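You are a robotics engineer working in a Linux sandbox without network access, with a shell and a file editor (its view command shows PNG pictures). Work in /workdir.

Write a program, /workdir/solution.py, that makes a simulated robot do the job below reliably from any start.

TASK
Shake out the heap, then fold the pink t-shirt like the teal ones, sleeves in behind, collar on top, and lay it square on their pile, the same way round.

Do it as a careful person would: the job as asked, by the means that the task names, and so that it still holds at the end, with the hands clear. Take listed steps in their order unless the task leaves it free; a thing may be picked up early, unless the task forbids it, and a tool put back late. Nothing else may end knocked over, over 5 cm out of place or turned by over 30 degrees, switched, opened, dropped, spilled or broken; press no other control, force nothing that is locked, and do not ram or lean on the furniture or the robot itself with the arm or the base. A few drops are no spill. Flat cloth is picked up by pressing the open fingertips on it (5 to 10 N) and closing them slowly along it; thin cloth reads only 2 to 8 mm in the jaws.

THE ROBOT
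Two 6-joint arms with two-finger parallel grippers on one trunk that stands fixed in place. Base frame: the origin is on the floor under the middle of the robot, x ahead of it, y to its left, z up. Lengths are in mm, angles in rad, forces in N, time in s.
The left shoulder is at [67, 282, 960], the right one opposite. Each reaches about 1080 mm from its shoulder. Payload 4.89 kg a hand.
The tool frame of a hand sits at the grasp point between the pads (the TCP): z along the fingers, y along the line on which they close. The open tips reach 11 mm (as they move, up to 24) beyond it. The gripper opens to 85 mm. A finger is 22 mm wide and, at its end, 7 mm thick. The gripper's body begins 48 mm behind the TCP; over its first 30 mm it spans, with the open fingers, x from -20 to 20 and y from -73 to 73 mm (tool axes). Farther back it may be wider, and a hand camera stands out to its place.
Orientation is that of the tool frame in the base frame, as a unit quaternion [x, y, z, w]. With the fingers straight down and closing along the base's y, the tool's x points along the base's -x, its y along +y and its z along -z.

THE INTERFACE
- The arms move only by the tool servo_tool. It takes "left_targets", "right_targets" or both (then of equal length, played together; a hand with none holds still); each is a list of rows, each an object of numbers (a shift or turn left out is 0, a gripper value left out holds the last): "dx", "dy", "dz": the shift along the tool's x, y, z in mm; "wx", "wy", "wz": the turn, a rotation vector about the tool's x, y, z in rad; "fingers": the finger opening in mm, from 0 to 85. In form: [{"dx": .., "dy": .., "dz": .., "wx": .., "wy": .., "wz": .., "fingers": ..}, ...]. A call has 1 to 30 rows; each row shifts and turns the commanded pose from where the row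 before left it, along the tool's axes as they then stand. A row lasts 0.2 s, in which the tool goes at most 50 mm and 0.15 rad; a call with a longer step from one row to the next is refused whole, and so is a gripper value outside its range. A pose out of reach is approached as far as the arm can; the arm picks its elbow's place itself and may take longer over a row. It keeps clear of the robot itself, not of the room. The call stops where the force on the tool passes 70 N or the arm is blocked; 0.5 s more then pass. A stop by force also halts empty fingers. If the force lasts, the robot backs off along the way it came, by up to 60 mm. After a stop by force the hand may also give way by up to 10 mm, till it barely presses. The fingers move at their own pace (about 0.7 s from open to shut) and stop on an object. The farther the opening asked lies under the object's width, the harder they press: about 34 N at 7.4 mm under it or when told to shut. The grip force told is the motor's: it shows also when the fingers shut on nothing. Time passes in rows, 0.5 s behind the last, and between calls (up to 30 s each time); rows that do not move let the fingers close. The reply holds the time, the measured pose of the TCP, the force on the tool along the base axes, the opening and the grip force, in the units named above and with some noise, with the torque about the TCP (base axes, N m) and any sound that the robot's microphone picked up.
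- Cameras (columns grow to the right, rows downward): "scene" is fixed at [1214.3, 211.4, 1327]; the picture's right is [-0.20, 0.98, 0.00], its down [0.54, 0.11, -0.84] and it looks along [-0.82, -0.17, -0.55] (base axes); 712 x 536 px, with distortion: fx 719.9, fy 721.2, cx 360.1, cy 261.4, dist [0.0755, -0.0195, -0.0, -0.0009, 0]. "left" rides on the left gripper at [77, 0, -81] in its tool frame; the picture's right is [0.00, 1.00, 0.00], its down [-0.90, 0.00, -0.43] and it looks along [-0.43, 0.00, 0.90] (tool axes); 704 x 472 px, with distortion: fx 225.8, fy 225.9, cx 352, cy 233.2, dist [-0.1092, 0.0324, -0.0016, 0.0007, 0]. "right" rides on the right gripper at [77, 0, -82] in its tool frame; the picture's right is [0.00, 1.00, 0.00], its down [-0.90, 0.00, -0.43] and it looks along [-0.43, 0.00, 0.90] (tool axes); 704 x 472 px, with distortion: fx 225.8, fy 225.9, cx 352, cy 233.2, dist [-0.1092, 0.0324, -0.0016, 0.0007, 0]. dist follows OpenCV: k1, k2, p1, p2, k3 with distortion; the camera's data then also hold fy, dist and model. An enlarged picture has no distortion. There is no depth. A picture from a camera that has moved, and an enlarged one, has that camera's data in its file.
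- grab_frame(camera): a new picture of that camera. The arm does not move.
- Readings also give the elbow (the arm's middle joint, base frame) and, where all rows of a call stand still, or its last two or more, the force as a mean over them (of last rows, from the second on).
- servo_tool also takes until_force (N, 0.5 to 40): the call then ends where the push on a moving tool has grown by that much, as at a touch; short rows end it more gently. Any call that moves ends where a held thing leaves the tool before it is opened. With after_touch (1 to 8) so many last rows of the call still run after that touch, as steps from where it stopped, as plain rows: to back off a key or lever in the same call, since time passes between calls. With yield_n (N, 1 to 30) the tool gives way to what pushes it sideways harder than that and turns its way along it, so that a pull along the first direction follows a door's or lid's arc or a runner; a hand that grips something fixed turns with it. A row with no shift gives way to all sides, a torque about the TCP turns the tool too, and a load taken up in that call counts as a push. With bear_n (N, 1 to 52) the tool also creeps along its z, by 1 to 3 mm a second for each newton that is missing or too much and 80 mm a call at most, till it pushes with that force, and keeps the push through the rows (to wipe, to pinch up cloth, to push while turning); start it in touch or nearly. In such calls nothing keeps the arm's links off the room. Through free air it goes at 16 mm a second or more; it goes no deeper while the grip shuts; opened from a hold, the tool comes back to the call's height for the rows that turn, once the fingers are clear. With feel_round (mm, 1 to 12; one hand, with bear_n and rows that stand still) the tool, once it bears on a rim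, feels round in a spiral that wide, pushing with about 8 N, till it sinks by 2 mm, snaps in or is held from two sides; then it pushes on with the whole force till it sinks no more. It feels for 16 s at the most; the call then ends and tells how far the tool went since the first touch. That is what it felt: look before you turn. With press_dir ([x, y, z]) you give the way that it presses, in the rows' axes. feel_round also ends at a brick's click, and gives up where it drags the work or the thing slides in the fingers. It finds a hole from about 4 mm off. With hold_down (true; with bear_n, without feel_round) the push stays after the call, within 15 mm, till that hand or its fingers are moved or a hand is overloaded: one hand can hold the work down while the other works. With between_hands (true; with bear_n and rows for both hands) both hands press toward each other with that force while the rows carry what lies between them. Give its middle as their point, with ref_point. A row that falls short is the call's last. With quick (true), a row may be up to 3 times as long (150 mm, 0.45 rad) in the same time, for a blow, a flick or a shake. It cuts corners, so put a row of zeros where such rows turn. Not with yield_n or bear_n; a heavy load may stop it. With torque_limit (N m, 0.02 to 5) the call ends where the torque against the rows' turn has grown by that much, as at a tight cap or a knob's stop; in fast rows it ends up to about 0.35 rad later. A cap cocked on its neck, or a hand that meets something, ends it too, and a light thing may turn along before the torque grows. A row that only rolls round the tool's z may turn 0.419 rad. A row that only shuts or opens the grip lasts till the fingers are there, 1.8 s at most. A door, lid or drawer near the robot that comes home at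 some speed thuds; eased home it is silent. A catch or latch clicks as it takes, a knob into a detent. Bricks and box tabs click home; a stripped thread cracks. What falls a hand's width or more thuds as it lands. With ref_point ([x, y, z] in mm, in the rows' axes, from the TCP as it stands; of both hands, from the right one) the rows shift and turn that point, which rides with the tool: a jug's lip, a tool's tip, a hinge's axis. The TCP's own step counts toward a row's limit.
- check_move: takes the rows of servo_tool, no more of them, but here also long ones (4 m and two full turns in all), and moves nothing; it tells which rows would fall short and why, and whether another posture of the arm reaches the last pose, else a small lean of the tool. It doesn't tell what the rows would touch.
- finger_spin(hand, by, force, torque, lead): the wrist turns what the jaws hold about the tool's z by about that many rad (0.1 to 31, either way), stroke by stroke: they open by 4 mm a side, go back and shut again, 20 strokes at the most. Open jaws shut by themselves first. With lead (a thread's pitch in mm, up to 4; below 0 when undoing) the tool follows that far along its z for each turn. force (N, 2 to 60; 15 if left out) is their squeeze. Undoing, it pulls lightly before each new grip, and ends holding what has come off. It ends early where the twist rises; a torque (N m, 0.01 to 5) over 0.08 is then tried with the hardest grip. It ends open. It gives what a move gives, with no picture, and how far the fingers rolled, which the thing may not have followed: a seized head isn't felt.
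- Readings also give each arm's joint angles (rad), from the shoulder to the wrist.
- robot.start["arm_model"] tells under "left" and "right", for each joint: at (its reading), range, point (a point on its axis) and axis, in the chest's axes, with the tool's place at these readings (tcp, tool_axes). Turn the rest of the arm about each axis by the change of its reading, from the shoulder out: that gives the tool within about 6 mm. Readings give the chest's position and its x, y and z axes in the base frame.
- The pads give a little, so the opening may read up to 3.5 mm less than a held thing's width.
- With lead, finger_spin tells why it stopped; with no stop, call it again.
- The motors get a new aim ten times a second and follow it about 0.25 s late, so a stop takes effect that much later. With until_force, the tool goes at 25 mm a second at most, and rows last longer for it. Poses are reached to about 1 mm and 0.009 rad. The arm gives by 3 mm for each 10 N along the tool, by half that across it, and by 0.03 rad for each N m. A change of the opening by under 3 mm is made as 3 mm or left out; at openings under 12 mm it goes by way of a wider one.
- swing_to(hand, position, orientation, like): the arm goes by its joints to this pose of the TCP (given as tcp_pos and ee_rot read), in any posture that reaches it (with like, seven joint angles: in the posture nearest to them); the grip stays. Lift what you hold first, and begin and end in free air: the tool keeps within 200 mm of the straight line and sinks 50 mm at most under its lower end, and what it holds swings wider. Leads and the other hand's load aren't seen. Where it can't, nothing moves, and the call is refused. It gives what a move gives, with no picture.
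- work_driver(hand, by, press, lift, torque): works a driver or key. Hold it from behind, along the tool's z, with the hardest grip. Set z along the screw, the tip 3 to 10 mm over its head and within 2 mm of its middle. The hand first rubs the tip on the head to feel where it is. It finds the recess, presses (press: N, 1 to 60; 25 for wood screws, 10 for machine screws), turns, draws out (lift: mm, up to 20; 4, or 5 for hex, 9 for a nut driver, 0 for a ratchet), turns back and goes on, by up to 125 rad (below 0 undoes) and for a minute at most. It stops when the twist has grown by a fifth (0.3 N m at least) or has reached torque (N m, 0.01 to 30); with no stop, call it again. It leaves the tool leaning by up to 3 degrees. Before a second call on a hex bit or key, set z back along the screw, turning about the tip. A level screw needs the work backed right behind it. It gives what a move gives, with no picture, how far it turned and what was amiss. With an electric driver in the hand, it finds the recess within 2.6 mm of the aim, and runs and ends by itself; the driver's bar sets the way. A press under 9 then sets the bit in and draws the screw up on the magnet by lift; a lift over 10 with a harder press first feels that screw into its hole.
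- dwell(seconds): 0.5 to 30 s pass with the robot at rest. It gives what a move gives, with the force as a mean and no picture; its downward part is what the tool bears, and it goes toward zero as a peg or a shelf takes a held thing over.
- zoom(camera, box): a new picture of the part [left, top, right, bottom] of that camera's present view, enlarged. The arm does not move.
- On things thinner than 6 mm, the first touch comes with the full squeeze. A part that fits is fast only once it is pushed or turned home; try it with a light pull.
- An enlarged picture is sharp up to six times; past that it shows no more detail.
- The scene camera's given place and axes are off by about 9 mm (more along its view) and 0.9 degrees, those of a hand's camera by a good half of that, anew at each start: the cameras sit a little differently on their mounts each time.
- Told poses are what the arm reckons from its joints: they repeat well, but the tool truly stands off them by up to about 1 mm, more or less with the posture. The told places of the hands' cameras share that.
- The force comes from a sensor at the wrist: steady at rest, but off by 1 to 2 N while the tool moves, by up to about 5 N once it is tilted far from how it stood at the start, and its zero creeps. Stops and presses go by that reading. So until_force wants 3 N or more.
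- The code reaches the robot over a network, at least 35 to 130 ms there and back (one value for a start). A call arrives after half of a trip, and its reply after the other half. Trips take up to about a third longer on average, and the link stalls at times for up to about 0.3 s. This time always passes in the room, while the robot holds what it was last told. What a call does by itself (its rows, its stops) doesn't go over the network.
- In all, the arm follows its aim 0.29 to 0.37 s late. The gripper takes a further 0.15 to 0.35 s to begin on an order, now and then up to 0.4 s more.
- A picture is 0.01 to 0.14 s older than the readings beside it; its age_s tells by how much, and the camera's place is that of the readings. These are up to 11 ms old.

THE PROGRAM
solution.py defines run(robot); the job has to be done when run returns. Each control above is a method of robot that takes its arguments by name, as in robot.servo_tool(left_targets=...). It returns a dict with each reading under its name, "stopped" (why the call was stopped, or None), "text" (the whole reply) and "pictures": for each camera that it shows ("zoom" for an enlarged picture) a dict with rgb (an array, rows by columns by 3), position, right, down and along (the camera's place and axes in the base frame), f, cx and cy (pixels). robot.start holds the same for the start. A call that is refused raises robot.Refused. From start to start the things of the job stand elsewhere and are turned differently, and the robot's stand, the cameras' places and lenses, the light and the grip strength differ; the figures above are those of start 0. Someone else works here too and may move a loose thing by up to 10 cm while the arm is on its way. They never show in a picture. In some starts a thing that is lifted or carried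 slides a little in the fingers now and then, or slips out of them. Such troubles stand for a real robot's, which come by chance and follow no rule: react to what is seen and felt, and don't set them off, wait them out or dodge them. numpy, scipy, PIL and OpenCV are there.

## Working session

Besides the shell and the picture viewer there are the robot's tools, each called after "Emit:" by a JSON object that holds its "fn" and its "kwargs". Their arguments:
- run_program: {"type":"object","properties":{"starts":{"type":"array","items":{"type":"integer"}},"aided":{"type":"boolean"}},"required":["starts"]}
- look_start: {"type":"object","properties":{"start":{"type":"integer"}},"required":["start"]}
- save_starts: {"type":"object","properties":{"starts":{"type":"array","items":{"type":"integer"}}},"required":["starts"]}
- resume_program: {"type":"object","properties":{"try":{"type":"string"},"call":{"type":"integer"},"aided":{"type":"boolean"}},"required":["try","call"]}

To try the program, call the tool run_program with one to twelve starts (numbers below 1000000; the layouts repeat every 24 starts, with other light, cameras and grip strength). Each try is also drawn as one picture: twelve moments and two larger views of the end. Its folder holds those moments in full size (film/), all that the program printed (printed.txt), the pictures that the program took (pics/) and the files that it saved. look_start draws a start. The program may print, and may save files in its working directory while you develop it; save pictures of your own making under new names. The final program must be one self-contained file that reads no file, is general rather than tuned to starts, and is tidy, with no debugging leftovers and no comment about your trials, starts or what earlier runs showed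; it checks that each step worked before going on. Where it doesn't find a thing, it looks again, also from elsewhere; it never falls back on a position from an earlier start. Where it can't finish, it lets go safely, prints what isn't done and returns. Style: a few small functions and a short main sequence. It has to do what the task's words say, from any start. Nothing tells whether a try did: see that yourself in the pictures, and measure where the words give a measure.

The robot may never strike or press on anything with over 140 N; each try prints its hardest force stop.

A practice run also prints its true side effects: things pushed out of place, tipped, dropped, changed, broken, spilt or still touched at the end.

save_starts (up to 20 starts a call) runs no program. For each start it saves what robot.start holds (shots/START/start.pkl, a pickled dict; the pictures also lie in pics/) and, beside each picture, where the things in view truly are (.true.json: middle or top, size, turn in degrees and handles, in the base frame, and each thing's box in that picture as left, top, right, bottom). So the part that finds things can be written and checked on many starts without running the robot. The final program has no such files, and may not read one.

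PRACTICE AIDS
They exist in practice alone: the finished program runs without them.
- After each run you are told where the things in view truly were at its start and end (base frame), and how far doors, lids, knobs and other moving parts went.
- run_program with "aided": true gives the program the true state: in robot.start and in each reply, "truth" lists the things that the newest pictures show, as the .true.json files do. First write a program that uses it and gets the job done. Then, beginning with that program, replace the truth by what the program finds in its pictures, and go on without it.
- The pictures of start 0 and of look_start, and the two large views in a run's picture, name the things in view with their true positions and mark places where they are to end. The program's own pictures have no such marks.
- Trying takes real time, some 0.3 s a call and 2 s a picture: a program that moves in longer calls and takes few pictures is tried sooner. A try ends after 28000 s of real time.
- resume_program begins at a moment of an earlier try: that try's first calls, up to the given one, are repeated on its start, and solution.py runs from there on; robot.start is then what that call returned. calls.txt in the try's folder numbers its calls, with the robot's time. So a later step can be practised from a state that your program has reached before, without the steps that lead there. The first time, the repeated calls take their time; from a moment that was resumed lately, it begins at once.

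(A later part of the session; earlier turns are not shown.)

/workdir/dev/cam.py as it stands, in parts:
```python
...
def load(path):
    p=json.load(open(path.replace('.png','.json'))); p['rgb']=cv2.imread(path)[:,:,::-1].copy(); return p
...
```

Emit:
{"fn": "run_program", "kwargs": {"starts": [4,12,14,19], "aided": true}}

```text
start 4: the program ran to its end; ended at 4 s after 40 calls; force stops 0; side effects: none; picture: runs/010_start4/film.png
truly, at the start (base frame, mm): pink t-shirt middle [619.0, -5.0, 773.0], its own corners (two of the hem, then the upper outer ends) [[562.0, 71.0, 746.0], [579.0, -16.0, 742.0], [586.0, -106.0, 742.0], [690.0, 68.0, 741.0]], the middle of its top edge [687.0, -73.0, 755.0], 22% lying open; folded teal t-shirt middle [647.0, 456.0, 779.0], turned -176.0 degrees; folded teal t-shirt middle [642.0, 450.0, 759.0], turned -179.0 degrees; laundry board middle [643.0, 449.0, 744.0], turned -178.0 degrees
truly, at the end (base frame, mm): pink t-shirt middle [619.0, -5.0, 773.0], its own corners (two of the hem, then the upper outer ends) [[562.0, 71.0, 746.0], [579.0, -16.0, 742.0], [586.0, -106.0, 742.0], [690.0, 68.0, 741.0]], the middle of its top edge [687.0, -73.0, 755.0], 22% lying open; folded teal t-shirt middle [647.0, 456.0, 779.0], turned -176.0 degrees; folded teal t-shirt middle [642.0, 450.0, 759.0], turned -179.0 degrees; laundry board middle [643.0, 449.0, 744.0], turned -178.0 degrees

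start 12: the program ran to its end; ended at 3 s after 40 calls; force stops 0; side effects: none; picture: runs/010_start12/film.png
truly, at the start (base frame, mm): pink t-shirt middle [625.0, -133.0, 773.0], its own corners (two of the hem, then the upper outer ends) [[635.0, -38.0, 746.0], [587.0, -113.0, 742.0], [531.0, -183.0, 742.0], [726.0, -128.0, 741.0]], the middle of its top edge [627.0, -229.0, 755.0], 22% lying open; folded teal t-shirt middle [642.0, 265.0, 779.0], turned 175.0 degrees; folded teal t-shirt middle [636.0, 259.0, 759.0], turned 172.0 degrees; laundry board middle [637.0, 259.0, 744.0], turned 174.0 degrees
truly, at the end (base frame, mm): pink t-shirt middle [625.0, -133.0, 773.0], its own corners (two of the hem, then the upper outer ends) [[635.0, -38.0, 746.0], [587.0, -113.0, 742.0], [531.0, -183.0, 742.0], [726.0, -128.0, 741.0]], the middle of its top edge [627.0, -229.0, 755.0], 22% lying open; folded teal t-shirt middle [642.0, 265.0, 779.0], turned 175.0 degrees; folded teal t-shirt middle [636.0, 259.0, 759.0], turned 172.0 degrees; laundry board middle [637.0, 259.0, 744.0], turned 174.0 degrees

start 14: the program ran to its end; ended at 4 s after 40 calls; force stops 0; side effects: none; picture: runs/010_start14/film.png
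truly, at the start (base frame, mm): pink t-shirt middle [663.0, 39.0, 773.0], its own corners (two of the hem, then the upper outer ends) [[622.0, 126.0, 746.0], [621.0, 37.0, 742.0], [609.0, -52.0, 742.0], [747.0, 95.0, 741.0]], the middle of its top edge [715.0, -42.0, 755.0], 23% lying open; folded teal t-shirt middle [684.0, 434.0, 779.0], turned -179.0 degrees; folded teal t-shirt middle [679.0, 428.0, 759.0], turned 178.0 degrees; laundry board middle [680.0, 428.0, 744.0], turned 180.0 degrees
truly, at the end (base frame, mm): pink t-shirt middle [663.0, 39.0, 773.0], its own corners (two of the hem, then the upper outer ends) [[622.0, 126.0, 746.0], [621.0, 37.0, 742.0], [609.0, -52.0, 742.0], [747.0, 95.0, 741.0]], the middle of its top edge [715.0, -42.0, 755.0], 23% lying open; folded teal t-shirt middle [684.0, 434.0, 779.0], turned -179.0 degrees; folded teal t-shirt middle [679.0, 428.0, 759.0], turned 178.0 degrees; laundry board middle [680.0, 428.0, 744.0], turned 180.0 degrees

start 19: the program ran to its end; ended at 3 s after 40 calls; force stops 0; side effects: none; picture: runs/010_start19/film.png
truly, at the start (base frame, mm): pink t-shirt middle [587.0, 67.0, 773.0], its own corners (two of the hem, then the upper outer ends) [[561.0, 159.0, 746.0], [545.0, 71.0, 742.0], [518.0, -14.0, 742.0], [679.0, 109.0, 741.0]], the middle of its top edge [624.0, -21.0, 755.0], 23% lying open; folded teal t-shirt middle [607.0, 459.0, 779.0], turned 174.0 degrees; folded teal t-shirt middle [601.0, 454.0, 759.0], turned 171.0 degrees; laundry board middle [602.0, 453.0, 744.0], turned 172.0 degrees
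truly, at the end (base frame, mm): pink t-shirt middle [587.0, 67.0, 773.0], its own corners (two of the hem, then the upper outer ends) [[561.0, 159.0, 746.0], [545.0, 71.0, 742.0], [518.0, -14.0, 742.0], [679.0, 109.0, 741.0]], the middle of its top edge [624.0, -21.0, 755.0], 23% lying open; folded teal t-shirt middle [607.0, 459.0, 779.0], turned 174.0 degrees; folded teal t-shirt middle [601.0, 454.0, 759.0], turned 171.0 degrees; laundry board middle [602.0, 453.0, 744.0], turned 172.0 degrees
```

```bash
cd /workdir && python3 - <<'EOF'
import pickle,numpy as np
out,st,r=pickle.load(open('runs/010_start4/probe.pkl','rb')); print(r.keys())
for p,g,t in out[:5]: print(np.int32(g).tolist()); print(t[:700]); print()
EOF
```

```text
dict_keys(['stopped', 'text', 'right hand would fall short', 'truth'])
[260, 244, 228, 213, 197, 182, 167, 152, 138, 124, 110, 94, 75, 57, 39, 21, 3, -13, -30, -47, -61, -70, -67, -58, -50, -52, -52, -58, -59, -66]
left hand would fall short: row 19 (row 19: the arm would meet the other arm; short by 8.0 mm and 0.017 rad; another posture of the arm reaches the last pose)
right hand would fall short: row 19 (row 19: the arm would meet the other arm; short by 9.0 mm and 0.017 rad; no clear posture reaches the last pose from here; it does with the tool turned by [0.192, 0.157, -0.052] rad about the base axes)

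[260, 245, 229, 215, 200, 186, 172, 159, 146, 134, 123, 113, 103, 90, 78, 67, 56, 47, 37, 28, 21, 16, 11, 2, -4, -10, -13, -15, -16, -15]
left hand would fall short: row 27 (row 27: the arm would meet the other arm; short by 7.0 mm and 0.035 rad; another posture of the arm reaches the last pose)

[261, 246, 232, 217, 203, 188, 174, 160, 147, 133, 120, 106, 93, 80, 68, 56, 44, 32, 21, 12, 3, -3, -7, -8, -10, -17, -24, -37, -46, -47]
left hand would fall short: row 28, 29, 30 (row 28: the arm would meet the other arm; short by 7.0 mm and 0.017 rad; no clear posture reaches the last pose from here; it does with the tool turned by [-0.332, -0.401, 0.087] rad about the base axes)
right hand would fall short: row 29 (row 29: the arm would meet the other arm; short by 6.0 mm and 0.017 rad; another posture of the arm reaches the last pose)

[263, 250, 238, 226, 215, 206, 197, 184, 170, 155, 142, 128, 111, 94, 77, 59, 43, 26, 10, -4, -17, -28, -36, -39, -37, -32, -23, -12, -23, -39]
left hand would fall short: row 22 (row 22: the arm would meet the other arm; short by 7.0 mm and 0.035 rad; another posture of the arm reaches the last pose)
right hand would fall short: row 21, 22 (row 21: the arm would meet the other arm; short by 6.0 mm and 0.017 rad; no clear posture reaches the last pose from here; it does with the tool turned by [0.192, -0.489, 0.052] rad about the base axes)

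[256, 236, 216, 197, 178, 160, 143, 126, 110, 95, 83, 72, 64, 57, 45, 36, 32, 32, 36, 42, 52, 65, 68, 46, 25, 5, -13, -30, -44, -50]
left hand would fall short: row 26, 27, 28 (row 26: the arm would meet the other arm; short by 5.0 mm and 0.017 rad; another posture of the arm reaches the last pose)
right hand would fall short: row 27 (row 27: the arm would meet the other arm; short by 12.0 mm and 0.035 rad; another posture of the arm reaches the last pose)
```

```bash
cd /workdir; ls; ls dev; wc -l dev/*.py; cat dev/core.py
```

```text
__pycache__
dev
pics
runs
shots
solution.py
start0
cam.py
core.py
dbg.py
e1.py
e2.py
e3.py
e4.py
e5.py
e6.py
e7.py
ends.py
ex.py
ex2.py
lay.py
layouts.pkl
lib0.py
looks.py
mk.py
mock.py
mont.py
pinches.py
plan.py
see.py
tp.py
   29 dev/cam.py
  163 dev/core.py
   26 dev/dbg.py
   17 dev/e1.py
   38 dev/e2.py
   54 dev/e3.py
   57 dev/e4.py
   65 dev/e5.py
   49 dev/e6.py
   18 dev/e7.py
   11 dev/ends.py
   64 dev/ex.py
  197 dev/ex2.py
   39 dev/lay.py
   72 dev/lib0.py
   29 dev/looks.py
    4 dev/mk.py
   54 dev/mock.py
   12 dev/mont.py
   12 dev/pinches.py
   76 dev/plan.py
   57 dev/see.py
   22 dev/tp.py
 1165 total
import itertools

import cv2
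import numpy as np
from scipy import ndimage, optimize
from scipy.spatial.transform import Rotation

HANDS = ("left", "right")
OTHER = {"left": "right", "right": "left"}
UP = np.array([0.0, 0.0, 1.0])

# Arm and gripper, mm
UPPER_ARM, FOREARM, WRIST_SIDE, WRIST_AHEAD, TOOL = 425.0, 392.0, 134.0, 100.0, 242.0
TIP = 24.5                                  # shut fingertips beyond the TCP
CAMERA = np.array([77.0, 0.0, -81.0])       # in the tool frame


class Trouble(Exception):
    """A step did not work."""


# ---------------------------------------------------------------- geometry

def unit(v):
    return np.asarray(v, float) / np.maximum(np.linalg.norm(v, axis=-1, keepdims=True), 1e-9)


def heading(angle):
    return np.stack([np.cos(angle), np.sin(angle)], -1)


def bearing(v):
    return np.arctan2(v[..., 1], v[..., 0])


def across(v):
    """The level direction a quarter turn to the left of v."""
    return np.stack([-v[..., 1], v[..., 0]], -1)


def wrap(angle):
    return (angle + np.pi) % (2 * np.pi) - np.pi


def tool_axes(pose):
    """A pose is the place of the shut fingertips, a yaw, and a level vector by which the fingers lean."""
    pose = np.asarray(pose, float)
    flat = pose.reshape(-1, 6)
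    lean = Rotation.from_rotvec(np.c_[flat[:, 5], -flat[:, 4], np.zeros(len(flat))])
    turn = lean * Rotation.from_rotvec(np.outer(flat[:, 3], UP))
    return (turn.as_matrix() * [-1, 1, -1]).reshape(*pose.shape[:-1], 3, 3)


class Arm:
    """Where an arm's links are at a pose, with the elbow up."""

    def __init__(self, start, hand):
        self.base = np.add(start["chest position"], start["arm_model"][hand]["point"][0])
        self.inward = -np.sign(self.base[1])

    def azimuth(self, point):
        offset = np.asarray(point)[..., :2] - self.base[:2]
        distance = np.maximum(np.linalg.norm(offset, axis=-1), WRIST_SIDE)
        return bearing(offset) - self.inward * np.arcsin(WRIST_SIDE / distance)

    def links(self, pose):
        """Returns the room to the nearest limit of the joints (mm) and spheres (x, y, z, r) round the links."""
        pose = np.asarray(pose, float)
        axes = tool_axes(pose)
        fingers = axes[..., 2]
        tcp = pose[..., :3] - TIP * fingers
        wrist = tcp - TOOL * fingers
        azimuth = self.azimuth(wrist)
        out = np.stack([np.cos(azimuth), np.sin(azimuth), 0 * azimuth], -1)
        pitch = np.cross(UP, out)
        side, ahead = self.inward * pitch, unit(np.cross(fingers, pitch))
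        knuckle = wrist - WRIST_AHEAD * ahead
        span = knuckle - WRIST_SIDE * side - self.base
        length = np.linalg.norm(span, axis=-1)
        cosine = (UPPER_ARM ** 2 + length ** 2 - FOREARM ** 2) / (2 * UPPER_ARM * length)
        rise = np.arctan2(span[..., 2], (span * out).sum(-1)) + np.arccos(np.clip(cosine, -1, 1))
        elbow = self.base + UPPER_ARM * (np.cos(rise)[..., None] * out + np.sin(rise)[..., None] * UP)
        roll = np.arctan2((axes[..., 1] * ahead).sum(-1), -(axes[..., 0] * ahead).sum(-1))
        room = np.min([UPPER_ARM + FOREARM - 12 - length, (span * out).sum(-1) - 170,
                       200 * (2.95 - np.abs(roll)), 200 * (3.3 - np.abs(pose[..., 3] - azimuth))], axis=0)
        jaws, body = axes[..., 1], tcp - 65 * fingers
        parts = [(self.base + WRIST_SIDE * side, elbow + WRIST_SIDE * side, 3, 65), (elbow, self.base + span, 6, 52),
                 (knuckle - 70 * side, knuckle - 15 * ahead, 2, 50), (wrist + 10 * ahead, tcp - 110 * fingers, 4, 48),
                 (wrist - 25 * fingers, tcp + axes @ CAMERA, 2, np.array([48, 30])), (body - 42 * jaws, body + 42 * jaws, 2, 28)]
        spheres = [np.concatenate([a + t * (b - a), np.full(a.shape[:-1] + (1,), r)], -1)
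                   for a, b, n, radii in parts for t, r in zip(np.linspace(0, 1, n), np.broadcast_to(radii, n))]
        return room, np.stack(spheres, -2)


def gap(a, b):
    """Least distance between two sets of spheres."""
    a, b = a[..., :, None, :], b[..., None, :, :]
    return (np.linalg.norm(a[..., :3] - b[..., :3], axis=-1) - a[..., 3] - b[..., 3]).min((-1, -2))


# ---------------------------------------------------------------- moving

class Rig:
    """Moves the hands through poses in the base frame and keeps the newest readings."""

    def __init__(self, robot):
        self.robot, self.reading = robot, robot.start
        self.arm = {hand: Arm(robot.start, hand) for hand in HANDS}
        self.pose = {hand: self.measured(hand) for hand in HANDS}

    def measured(self, hand):
        axes = Rotation.from_quat(self.reading[hand + "_ee_rot"]).as_matrix()
        tcp, fingers = np.array(self.reading[hand + "_tcp_pos"]), axes[:, 2]
        pose = np.r_[tcp + TIP * fingers, 0.0, unit(fingers[:2]) * np.arccos(np.clip(-fingers[2], -1, 1))]
        upright = tool_axes(pose).T @ axes
        azimuth = self.arm[hand].azimuth(tcp - TOOL * fingers)
        pose[3] = azimuth + wrap(-np.arctan2(upright[1, 0], upright[0, 0]) - azimuth)
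        return pose

    def width(self, hand):
        return self.reading[hand + "_gripper_width"]

    def force(self, hand):
        return np.array(self.reading[hand + "_ft_force"])

    def play(self, paths, fingers=None, **options):
        """Plays equally long lists of poses, one row each. Returns why it stopped, or None."""
        rows = {}
        for hand, path in paths.items():
            poses = np.vstack([self.pose[hand], path])
            axes = tool_axes(poses)
            shift = np.einsum("nij,ni->nj", axes[:-1], np.diff(poses[:, :3] - TIP * axes[..., 2], axis=0))
            turn = Rotation.from_matrix(axes[:-1].transpose(0, 2, 1) @ axes[1:]).as_rotvec()
            rows[hand] = [dict(zip(("dx", "dy", "dz", "wx", "wy", "wz"), row)) for row in np.c_[shift, turn].tolist()]
            if fingers is not None:
                for row, opening in zip(rows[hand], np.broadcast_to(fingers, len(path))):
                    row["fingers"] = float(opening)
        for first in range(0, len(path), 30):
            targets = {hand + "_targets": rows[hand][first:first + 30] for hand in rows}
            self.reading = self.robot.servo_tool(**targets, **options)
            if self.reading["stopped"]:
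                break
        for hand, path in paths.items():
            now = self.measured(hand)
            followed = not self.reading["stopped"] and np.linalg.norm(now[:3] - path[-1][:3]) < 12
            self.pose[hand] = np.array(path[-1]) if followed else now
        return self.reading["stopped"]

    def go(self, ways, step=45.0, fingers=None, **options):
        """Moves the hands together through their waypoints, by at most step mm a row."""
        ways = {hand: np.vstack([self.pose[hand], way]) for hand, way in ways.items()}
        legs = np.array([np.diff(way, axis=0) for way in ways.values()])
        shift = np.linalg.norm(legs[..., :3], axis=-1) + TIP * np.linalg.norm(legs[..., 4:], axis=-1)
        turn = np.linalg.norm(legs[..., 3:], axis=-1) / (0.42 if options.get("quick") else 0.14)
        counts = np.ceil(np.maximum(shift / step, turn).max(0) + 1e-6).astype(int)
        paths = {hand: np.vstack([np.linspace(a, b, n + 1)[1:] for a, b, n in zip(way, way[1:], counts)])
                 for hand, way in ways.items()}
        return self.play(paths, fingers, **options)

    def picture(self, hand, box=None):
        if box is None:
            return self.robot.grab_frame(camera=hand)["pictures"][hand]
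        return self.robot.zoom(camera=hand, box=box)["pictures"]["zoom"]
```

```bash
cd /workdir; cat dev/plan.py dev/see.py dev/dbg.py dev/mk.py
```

```text
# ---------------------------------------------------------------- choosing postures

TILTS = [(0, 0)] + [(tilt, side) for tilt in (0.2, 0.4, 0.6, 0.8, 1.0) for side in range(12)]
LEANS = np.array([tilt * heading(side * np.pi / 6) for tilt, side in TILTS])     # ahead and left of the yaw
LEVEL = np.array([side % 6 == 0 and tilt < 0.9 for tilt, side in TILTS])         # both fingertips equally high
BENDS = np.square(LEANS[:, None] - LEANS).sum(-1)
OUT_OF_REACH = 30.0                                                              # cost of a way that can't be gone


def stop(place, height, jaws, touching=False):
    """A point on a hand's way: where the fingertips are, and the bearing along which they close."""
    return np.array([place[0], place[1], height, jaws, touching], float)


def shortfall(margin):
    """Cost of a margin in mm: none from 30 mm on, prohibitive under zero."""
    return np.square(np.maximum(30 - margin, 0) / 30) + np.where(margin < 0, OUT_OF_REACH, 0)


def cheapest(costs):
    """The run of leans, one for each stop, with the least cost and the least bending between them."""
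    total, back = costs[0], []
    for cost in costs[1:]:
        options = total + 2 * BENDS
        back.append(options.argmin(1))
        total = options.min(1) + cost
    run = [total.argmin()]
    for choice in back[::-1]:
        run.append(choice[run[-1]])
    return total.min(), np.array(run[::-1])


class Way:
    """One hand's stops with every lean that it might take at them."""

    def __init__(self, arm, stops, floor):
        yaw = stops[:, 3, None] - np.pi / 2
        leans = LEANS[:, :1] * heading(yaw) + LEANS[:, 1:] * across(heading(yaw))
        places = np.c_[stops[:, :3], yaw][:, None].repeat(len(LEANS), 1)
        self.poses = np.concatenate([places, leans], -1)
        room, self.spheres = arm.links(self.poses)
        clearance = (self.spheres[..., 2] - self.spheres[..., 3] - floor(self.spheres[..., :2])).min(-1)
        self.costs = np.square(LEANS).sum(-1) + shortfall(room) + shortfall(2 * clearance - 10)
        self.costs[(stops[:, 4:] > 0) & ~LEVEL] = np.inf
        self.cost, self.run = cheapest(self.costs)

    def chosen(self, values):
        return values[np.arange(len(values)), self.run]

    def avoid(self, other):
        distance = gap(self.spheres, other.chosen(other.spheres)[:, None])
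        self.cost, self.run = cheapest(self.costs + shortfall(distance - 10))
        return self.cost + other.chosen(other.costs).sum()


def postures(arms, stops, floor, turns=(-2, -1, 0, 1, 2)):
    """The cost and the poses of the best way through both hands' stops, with the jaws either way round."""
    ways = {}
    for hand, own in stops.items():
        middle = np.mean(own[:, 3] - np.pi / 2 - arms[hand].azimuth(own))
        ways[hand] = [Way(arms[hand], own + [0, 0, 0, turn * np.pi, 0], floor)
                      for turn in turns if abs(middle + turn * np.pi) < 3.1]
    if len(ways) == 1:
        way = min(ways[hand], key=lambda way: way.cost)
        return way.cost, {hand: way.chosen(way.poses)}
    best = np.inf, None
    for left, right in itertools.product(*ways.values()):
        if cheapest(left.costs)[0] + cheapest(right.costs)[0] < best[0]:
            right.run = cheapest(right.costs)[1]
            left.avoid(right), right.avoid(left)
            cost = left.avoid(right)
            if cost < best[0]:
                best = cost, {hand: way.chosen(way.poses) for hand, way in zip(ways, (left, right))}
    return best


# ---------------------------------------------------------------- seeing

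def project(picture, points):
    """Pixel columns and rows of points in the base frame; -1 for those far out of view."""
    offset = np.asarray(points, np.float32) - np.float32(picture["position"])
    depth = np.maximum(offset @ np.float32(picture["along"]), 1e-3)
    x, y = (offset @ np.float32(picture[axis]) / depth for axis in ("right", "down"))
    k1, k2, p1, p2, k3 = (float(k) for k in picture.get("dist", np.zeros(5)))
    r2 = np.minimum(x * x + y * y, 9)
    gain = 1 + r2 * (k1 + r2 * (k2 + r2 * k3))
    column = picture["cx"] + picture["f"] * (x * gain + 2 * p1 * x * y + p2 * (r2 + 2 * x * x))
    row = picture["cy"] + picture.get("fy", picture["f"]) * (y * gain + 2 * p2 * x * y + p1 * (r2 + 2 * y * y))
    return np.where(r2 < 6, column, -1).astype(np.float32), np.where(r2 < 6, row, -1).astype(np.float32)


class Plan:
    """A picture redrawn as seen from straight above on a level plane, with masks of its colours."""

    def __init__(self, picture, middle, height, half=330.0, cell=1.5):
        self.origin, self.cell = np.asarray(middle[:2], float) - half, cell
        steps = np.arange(0, 2 * half, cell)
        self.places = np.stack(np.meshgrid(steps, steps), -1) + self.origin
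        points = np.concatenate([self.places, np.full(self.places.shape[:2] + (1,), height)], -1)
        self.rgb = cv2.remap(np.ascontiguousarray(picture["rgb"]), *project(picture, points), cv2.INTER_LINEAR)
        smooth = cv2.GaussianBlur(self.rgb, (0, 0), 0.8).astype(np.float32)
        hue, saturation, value = cv2.split(cv2.cvtColor(smooth, cv2.COLOR_RGB2HSV))
        woody = (hue > 10) & (hue < 50) & (saturation > 0.15) & (value > 70)
        if woody.mean() > 0.005:            # the table top tells the light's colour and strength
            smooth *= np.float32([180, 142, 114]) / np.median(smooth[woody], axis=0)
        self.hue, self.saturation, self.value = cv2.split(cv2.cvtColor(smooth, cv2.COLOR_RGB2HSV))
        self.wood = self.coloured(10, 50, 0.18, 80)
        self.teal = self.coloured(165, 212, 0.3, 50)
        self.pink = self.coloured(290, 345, 0.3, 25)

    def coloured(self, low, high, saturation, value):
        return (self.hue > low) & (self.hue < high) & (self.saturation > saturation) & (self.value > value)

    def blob(self, mask, grain=4.0):
        """The largest patch of a mask, without specks and holes."""
        disc = cv2.getStructuringElement(cv2.MORPH_ELLIPSE, (2 * int(grain / self.cell) + 1,) * 2)
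        labels, count = ndimage.label(cv2.morphologyEx(mask.astype(np.uint8), cv2.MORPH_OPEN, disc))
        if not count:
            return mask & False
        return ndimage.binary_fill_holes(labels == 1 + np.argmax(np.bincount(labels.ravel())[1:]))

    def area(self, mask):
        return mask.sum() * self.cell ** 2

    def outline(self, mask):
        contours = cv2.findContours(mask.astype(np.uint8), cv2.RETR_EXTERNAL, cv2.CHAIN_APPROX_NONE)[0]
        return max(contours, key=len)[:, 0] * self.cell + self.origin

    def inside(self, polygon):
        corners = np.round((polygon - self.origin) / self.cell).astype(np.int32)
        return cv2.fillPoly(np.zeros(self.pink.shape, np.uint8), [corners], 1) > 0
import time as _t, os as _os, pickle as _pk
_log=open('log.txt','w')
def LOG(*a):
    print(*a,file=_log,flush=True)
class Spy:
    def __init__(s,robot): s._r=robot; s.start=robot.start; s.Refused=robot.Refused; s.n=0; s.truth=None; s.note(robot.start)
    def note(s,r):
        for t in r.get('truth') or []:
            if 'pink' in t['name']:
                s.truth=t; LOG('     T',t['lies_open'],'top',t['top_z'],np.int32(t['own_corners']).tolist(),'neck',np.int32(t['neck']).tolist())
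    def __getattr__(s,name):
        def f(**kw):
            t=_t.time(); r=getattr(s._r,name)(**kw); s.n+=1
            if name=='servo_tool':
                hs=[h for h in('left','right') if h+'_targets' in kw]
                LOG(s.n,'t',r['clock'],'dt%.0f'%(_t.time()-t),'rows',len(kw[hs[0]+'_targets']),*[f"{h[0]}:{r[h+'_tcp_pos']} F{r[h+'_ft_force']} w{r[h+'_gripper_width']} g{r[h+'_finger_force']}" for h in hs],(r['stopped'] or '')[:150],*[l[:200] for l in r['text'].split('\n') if l.split(':')[0] not in r and 'joints allow' not in l and not l.startswith('stopped')])
            else:
                LOG(s.n,name,kw)
                for c,p in r.get('pictures',{}).items():
                    q=dict(p); q['rgb']=cv2.imencode('.png',p['rgb'])[1]; q['truth']=r.get('truth'); _pk.dump(q,open(f'p{s.n:03d}_{c}.pkl','wb'))
            s.note(r)
            return r
        return f
def variant(n):
    return int(round(sum(np.abs(ROBOT.start['left_tcp_pos']))*10))%n
def start_no(): return int(_os.getcwd().split('start')[-1].split('_')[0])
import sys,pickle,numpy as np
L=pickle.load(open('/workdir/dev/layouts.pkl','rb'))
s=''.join(open(f'/workdir/dev/{f}.py').read() for f in sys.argv[1:])
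open('/workdir/solution.py','w').write(s.replace('TABLES_',repr({k:np.round(v['table'],4).tolist() for k,v in L.items()})))
```

```bash
cd /workdir; cat dev/ex2.py
```

```text
TABLES=TABLES_
def tipext(w): return np.sqrt(57.15**2-(w/2-5.3)**2)-32.4
def Z(z): return np.array([0,0,z,0,0,0.])
def XY(v): return np.r_[v,0,0,0,0]
class Room: pass
def arcway(arm,a,b,top,n=8):
    t=np.linspace(0,1,n+1)[1:,None]; way=a+t*(b-a)
    pa,pb=a[:2]-arm.base[:2],b[:2]-arm.base[:2]
    way[:,:2]=arm.base[:2]+(np.linalg.norm(pa)+t*(np.linalg.norm(pb)-np.linalg.norm(pa)))*heading(bearing(pa)+t[:,0]*(bearing(pb)-bearing(pa)))
    way[:,2]=np.maximum(way[:,2],top)
    return way
def travel(rig,targets,top=None,fingers=None):
    top=R.table+(top or 75)
    low={h:[rig.pose[h]+Z(top-rig.pose[h][2])] for h in targets if rig.pose[h][2]<top-20}
    if low: rig.go(low,step=60,quick=True)
    def clear(legs):
        at=dict(rig.pose); g=[]
        for leg in legs:
            g.append(gap(*[rig.arm[h].links(arcway(rig.arm[h],at[h],leg.get(h,at[h]),top))[1] for h in HANDS]).min()); at.update(leg)
        return min(g)
    orders=[[targets]]
    if len(targets)==2:
        orders+=[[{h:targets[h]},{OTHER[h]:targets[OTHER[h]]}] for h in HANDS]
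        orders+=[[{h:parked(rig,h,[targets[OTHER[h]],rig.pose[OTHER[h]]])},{OTHER[h]:targets[OTHER[h]]},{h:targets[h]}] for h in HANDS]
    gs=[min(clear(o),15) for o in orders]; i=int(np.argmax(gs))
    if i or gs[0]<15: LOG('travel gaps',np.int32(gs))
    for leg in orders[i]:
        n=max(int(np.ceil(max(np.linalg.norm(np.diff(np.vstack([rig.pose[h],arcway(rig.arm[h],rig.pose[h],p,top)])[:,:3],axis=0),axis=1).sum()/105,np.linalg.norm(p[3:]-rig.pose[h][3:])/.38))) for h,p in leg.items())+1
        rig.go({h:np.vstack([arcway(rig.arm[h],rig.pose[h],p,top,n),p]) for h,p in leg.items()},step=140,fingers=fingers,quick=True)
    for h in targets:
        m=rig.measured(h)
        if np.linalg.norm(m[:3]-targets[h][:3])>15: LOG('SHORT',h,np.round(m,2),np.round(targets[h],2)); raise Trouble('short')
def parked(rig,hand,points):
    arm=rig.arm[hand]
    for az in (-.3,0,.3,.6,.9):
        p=arm.base[:2]+430*heading(-arm.inward*az)
        if np.linalg.norm(np.asarray(points)[:,:2]-p,axis=1).min()>430: break
    return np.r_[p,R.table+320,arm.azimuth(p),0,0]
def alone(rig,hand,pose,points,**kw):
    t={hand:pose}; o=OTHER[hand]; park=parked(rig,o,points)
    if np.linalg.norm(rig.pose[o][:3]-park[:3])>20: t[o]=park
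    travel(rig,t,**kw)
def shot(rig,hand,c,z):
    p=dict(rig.picture(hand,[150,0,550,290])); p['position']=p['position']-tool_axes(rig.pose[hand])@R.delta.get(hand,np.zeros(3))
    return Plan(p,c,z+2)
def calibrate(rig,hand,c,z,colour):
    arm=rig.arm[hand]; off=c-arm.base[:2]; az=float(bearing(off)); cam=arm.base[:2]+unit(off)*np.clip(np.linalg.norm(off),430,680); seen=[]
    for yaw in(az+1.3,az-1.3):
        alone(rig,hand,np.r_[cam+heading(yaw)*77,R.table+355,yaw,0,0],[c,cam],top=150,fingers=85)
        pl=shot(rig,hand,c,z); m=pl.blob(getattr(pl,colour)&pl.inside(R.poly)); seen.append((pl.places[m].mean(0),tool_axes(rig.pose[hand])[:2,:2]))
    (c1,A1),(c2,A2)=seen; R.delta[hand]=np.r_[np.linalg.solve(A1-A2,c1-c2),0]; LOG('delta',hand,np.round(R.delta[hand],1),np.round(c1-A1@R.delta[hand][:2]-c,1))
def look(rig,c,tag='',z=None,hands=HANDS,h=460,top=None):
    z=z or R.table; best=None
    for hand in hands:
        if hand not in R.delta: continue
        arm=rig.arm[hand]; yaw=float(bearing(np.array(c)-arm.base[:2]))
        for tilt in (0,.12,.24,.36,-.12):
            p=np.r_[0,0,0,yaw,heading(yaw)*tilt]; ax=tool_axes(p)
            cam=np.r_[c-heading(yaw)*h*np.sin(tilt+.11),z+h*np.cos(tilt)]
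            p[:3]=cam-ax@(CAMERA-[0,0,TIP])
            cost=shortfall(arm.links(p)[0])+abs(tilt)*3+np.linalg.norm(p[:2]-rig.pose[hand][:2])/1500
            if best is None or cost<best[0]: best=cost,hand,p
    _,hand,p=best
    alone(rig,hand,p,[c,p[:2]],top=top,fingers=60)
    LOG('LOOK',tag,ROBOT.n+1,'at',int(c[0]),int(c[1]),int(z),'%.3f'%R.turn)
    pl=shot(rig,hand,c,z)
    m=pl.blob(pl.pink&pl.inside(R.poly))
    return pl.outline(m)
def choose(rig,options):
    res=[postures(rig.arm,o,R.floor,range(-3,4)) for o in options]
    i=int(np.argmin([r[0]+.15*j for j,r in enumerate(res)])); LOG('plan',[round(float(r[0]),1) for r in res],i)
    return res[i][1]
def pinch(rig,ways,inward=None,w=44,top=None,thick=0,retry=None):
    """ways[h][0] is where the fingers are once shut"""
    first={h:way[0].copy() for h,way in ways.items()}
    off={h:XY(-inward[h]*w/2) if inward else XY([0,0]) for h in ways}
    hover={h:first[h]+off[h]+Z(45) for h in ways}
    if len(ways)==1:
        h=list(ways)[0]; alone(rig,h,hover[h],ways[h],fingers=w,top=top)
    else: travel(rig,hover,fingers=w,top=top)
    todo=list(ways)
    for attempt in range(3):
        if attempt:
            rig.go({h:[first[h]+Z(10),first[h]+off[h]+Z(30)] for h in todo},fingers=w)
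        rig.go({h:[first[h]+off[h]+Z(14)]*2 for h in todo},step=35)
        for h in todo: rig.pose[h][:3]=rig.measured(h)[:3]
        f0={h:rig.force(h)[2] for h in todo}
        dz={h:-(TIP-tipext(w))*np.cos(np.linalg.norm(first[h][4:])) for h in todo}; ex={h:thick-1 for h in todo}
        rig.go({h:[first[h]+off[h]+Z(dz[h]+ex[h])] for h in todo},step=35)
        f={h:rig.force(h)[2]-f0[h] for h in todo}
        if min(f.values())<5:
            for h in todo: ex[h]-=max(8-f[h],0)*.35
            rig.go({h:[first[h]+off[h]+Z(dz[h]+ex[h])] for h in todo},step=35)
        if inward:
            rig.play({h:[first[h]+off[h]/2+Z(dz[h]/2+ex[h]),first[h]+Z(ex[h]),first[h]+Z(ex[h])] for h in todo},fingers=0)
            if max(rig.width(h) for h in todo)>10: rig.play({h:[rig.pose[h]] for h in todo},fingers=0)
        else:
            rig.play({h:[first[h]+Z(ex[h])] for h in todo},fingers=0)
        todo=[h for h in todo if rig.width(h)<1]
        if not todo: return
        for h in todo: first[h]+=XY((retry or inward)[h]*12)
    LOG('MISSED')
def release(rig,hands,w=30):
    rig.play({h:[rig.pose[h]] for h in hands},fingers=w)
def pairs(points,jaws,touch,far):
    """points: list of (far place, near place, height)"""
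    return {h:np.array([stop(p[i],R.table+p[2],j if np.isscalar(j) else j[i],t) for p,j,t in zip(points,jaws,touch)]) for i,h in enumerate((far,OTHER[far]))}
def stretch(rig,ways,e,far,reach=45):
    sg={far:1,OTHER[far]:-1}
    rig.go({h:[rig.pose[h]+XY(e*sg[h]*reach)] for h in HANDS},step=10,until_force=3)
    d=(rig.pose[far]-rig.pose[OTHER[far]])[:2]@e; LOG('span',d); return d
def respan(ways,e,far,d):
    mid=(ways['left'][:,:2]+ways['right'][:,:2])/2
    for h,g in((far,1),(OTHER[far],-1)): ways[h][:,:2]=mid+e*g*d/2
def jaw(v,ref): return ref+wrap(2*(bearing(v)-ref))/2
def shake_out(rig,H,a):
    e=-across(a); ja=float(bearing(a))%(2*np.pi)
    O=look(rig,R.heap,'heap',top=150); D=np.linalg.norm(O[:,None]-O,axis=-1); i,j=np.unravel_index(D.argmax(),D.shape)
    t3,t2=sorted((O[i],O[j]),key=lambda p:-p@e); c=O.mean(0)
    C=np.array(ROBOT.truth['own_corners'])[:,:2]; LOG('tips err',np.int32(t2-C[2]),np.int32(t3-C[3]))
    u3,u2=unit(c-t3),unit(c-t2); g3,g2=t3+u3*32,t2+u2*30
    j0=(jaw(across(u3),ja),jaw(across(u2),ja))
    line=lambda d,z,half=200:(H+a*d+e*half,H+a*d-e*half,z)
    pts=[(g3,g2,0),(g3+u3*-15,g2+u2*-15,120),line(20,320,185),line(20,320,215),line(-40,290),line(115,160),line(270,25)]
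    opts=[pairs(pts,[j0,j0]+[ja]*5,[1]+[0]*6,f) for f in HANDS]
    W=choose(rig,opts); far=max(HANDS,key=lambda h:W[h][-1][:2]@e); R.far=far
    pinch(rig,W,w=45,top=150,retry={far:u3,OTHER[far]:u2})
    rig.go({h:W[h][1:3] for h in HANDS})
    d=stretch(rig,W,e,far); respan(W,e,far,d-8)
    rig.play({h:[rig.pose[h]+XY(a*45*k) for k in (1,-1,0,0)] for h in HANDS},quick=True)
    rig.go({h:W[h][4:] for h in HANDS}); release(rig,HANDS)
def spread(rig,H,a,v):
    e=-across(a); ja=float(bearing(a))%(2*np.pi)
    O=look(rig,H+a*170,'laid')
    c1,c0=O[np.argmax(O@(-a*1.5+e))],O[np.argmax(O@(-a*1.5-e))]
    C=np.array(ROBOT.truth['own_corners'])[:2,:2]; LOG('hem err',[np.int32(c-C[np.linalg.norm(C-c,axis=1).argmin()]) for c in(c0,c1)])
    ee=unit(c1-c0); dd=across(ee); jd=jaw(dd,ja)
    g1,g0=c1-ee*13+dd*19,c0+ee*13+dd*19
    line=lambda d,z,half=138:(H+a*d+e*half,H+a*d-e*half,z)
    pts=[(g1,g0,0),(g1+a*150,g0+a*150,220),line(400,430,125),line(470,410),line(450,365),line(232,188),line(15,12)]
    W=choose(rig,[pairs(pts,[jd,jd]+[ja]*5,[1]+[0]*6,f) for f in HANDS]); far=max(HANDS,key=lambda h:W[h][-1][:2]@e)
    pinch(rig,W,{h:dd for h in HANDS})
    rig.go({h:W[h][1:3] for h in HANDS})
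    d=stretch(rig,W,e,far,35); respan(W,e,far,d-4)
    if v==1: rig.play({h:[rig.pose[h]+XY(a*50*k) for k in (1,-1,1,-1,0,0)] for h in HANDS},quick=True)
    if v==2:
        rig.go({h:W[h][3:4] for h in HANDS}); rig.go({h:W[h][5:6] for h in HANDS},step=130,quick=True); rig.go({h:W[h][6:] for h in HANDS},step=40)
    else: rig.go({h:W[h][3:] for h in HANDS},step=40)
    release(rig,HANDS)
def frame(O,a):
    s=O@a; low=O[s<s.min()+.5*np.ptp(s)]; e=-across(a)
    angs=bearing(a)+np.radians(np.arange(-25,25.1,.5))
    sides=low[(low@a>s.min()+25)]
    a=heading(angs[np.argmin([np.ptp(sides@across(heading(t))) for t in angs])]); e=-across(a)
    y=sides@e; s=O@a; mid=(y.max()+y.min())/2
    hem=np.median(s[(np.abs(O@e-mid)<70)&(s<s.mean())])
    return a*hem+e*mid,a,s.max()-hem,np.ptp(y)
def arcs(p,q,end,hmax=.42,z0=0):
    D=np.linalg.norm(q-p)
    return [(p,z0)]+[(p+(q-p)*t,z0+(end-z0)*t+k*hmax*D) for t,k in((.15,.55),(.4,.95),(.6,.95),(.88,.5),(1,0))]
def one(rig,pts,jaws,hands=HANDS):
    j=float(bearing(jaws))
    opts=[{h:np.array([stop(p,R.table+z,j+dj,i==0) for i,(p,z) in enumerate(pts)])} for dj in(0,.35,-.35) for h in sorted(hands,key=lambda h:np.linalg.norm(rig.arm[h].base[:2]-pts[0][0]))]
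    return choose(rig,opts)
def on_table(p,d,w=44):
    while cv2.pointPolygonTest(np.float32(R.edge),tuple(map(float,p-d*(w+7))),True)<6: p=p+d*3
    return p
def turn_in(rig,p,q,end=12):
    d=unit(q-p); p2=on_table(p,d); q=q-(p2-p); p=p2; W=one(rig,arcs(p,q,end),d); h=list(W)[0]
    jw=across(heading(W[h][0][3])); pinch(rig,W,{h:jw*np.sign(jw@d)}); rig.go({h:W[h][1:]},step=35); release(rig,[h])
def sides(rig,H,a,v,hw=86):
    O=look(rig,H+a*200,'flat'); H,a,L,Wd=frame(O,a); e=-across(a); LOG('frame',H,a,L,Wd)
    s,y=(O-H)@a,(O-H)@e; cuffs=[];hems=[]
    for g in(1,-1):
        k=np.argmax(g*y-1e3*(s<.5*L)); out=(g*y>g*y[k]-12)&(s>.5*L); sc=(s[out].min()+s[out].max())/2; yc=g*y[k]-24
        cuffs.append((H+a*sc+e*g*yc,H+a*(sc+(.1*2*(yc-hw) if v==0 else 0))+e*g*(2*hw-yc)))
        yc=(g*y)[(s>25)&(s<50)].max()-20
        hems.append((H+a*35+e*g*yc,H+a*35+e*g*(2*hw-yc-4)))
    if v==0:
        for p,q in cuffs: turn_in(rig,p,q)
    elif v==1:
        for p,q in hems+cuffs: turn_in(rig,p,q)
    else:
        for (p,q),(p2,q2) in zip(cuffs,hems):
            d=unit(q-p); sh=on_table(p,d)-p; p,q=p+sh,q-sh
            pts=[(A[0],B[0],A[1],B[1]) for A,B in zip(arcs(p,q,12),arcs(p2,q2,12))]; j=float(bearing(d))%(2*np.pi)
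            W=choose(rig,[{h:np.array([stop(x[i],R.table+x[2+i],j,n==0) for n,x in enumerate(pts)]) for i,h in enumerate(HANDS)}])
            pinch(rig,W,{h:d for h in HANDS}); rig.go({h:W[h][1:] for h in HANDS},step=35); release(rig,HANDS)
    O=look(rig,H+a*200,'strip'); s,y=(O-H)@a,(O-H)@e; n=0
    LOG('widths',[(int(y[np.abs(s-t)<8].max()),int(y[np.abs(s-t)<8].min())) for t in range(20,380,55) if (np.abs(s-t)<8).any()])
    for g in(1,-1):
        k=np.argmax(g*y)
        if g*y[k]>hw+20:
            out=(g*y>g*y[k]-6)&(np.abs(s-s[k])<50); sc=max(s[out].mean(),30); yc=g*y[k]-20; n+=1
            turn_in(rig,H+a*sc+e*g*yc,H+a*sc+e*g*min(2*hw-yc,hw-25),18)
    if n: O=look(rig,H+a*200,'strip2')
    return O,a
```

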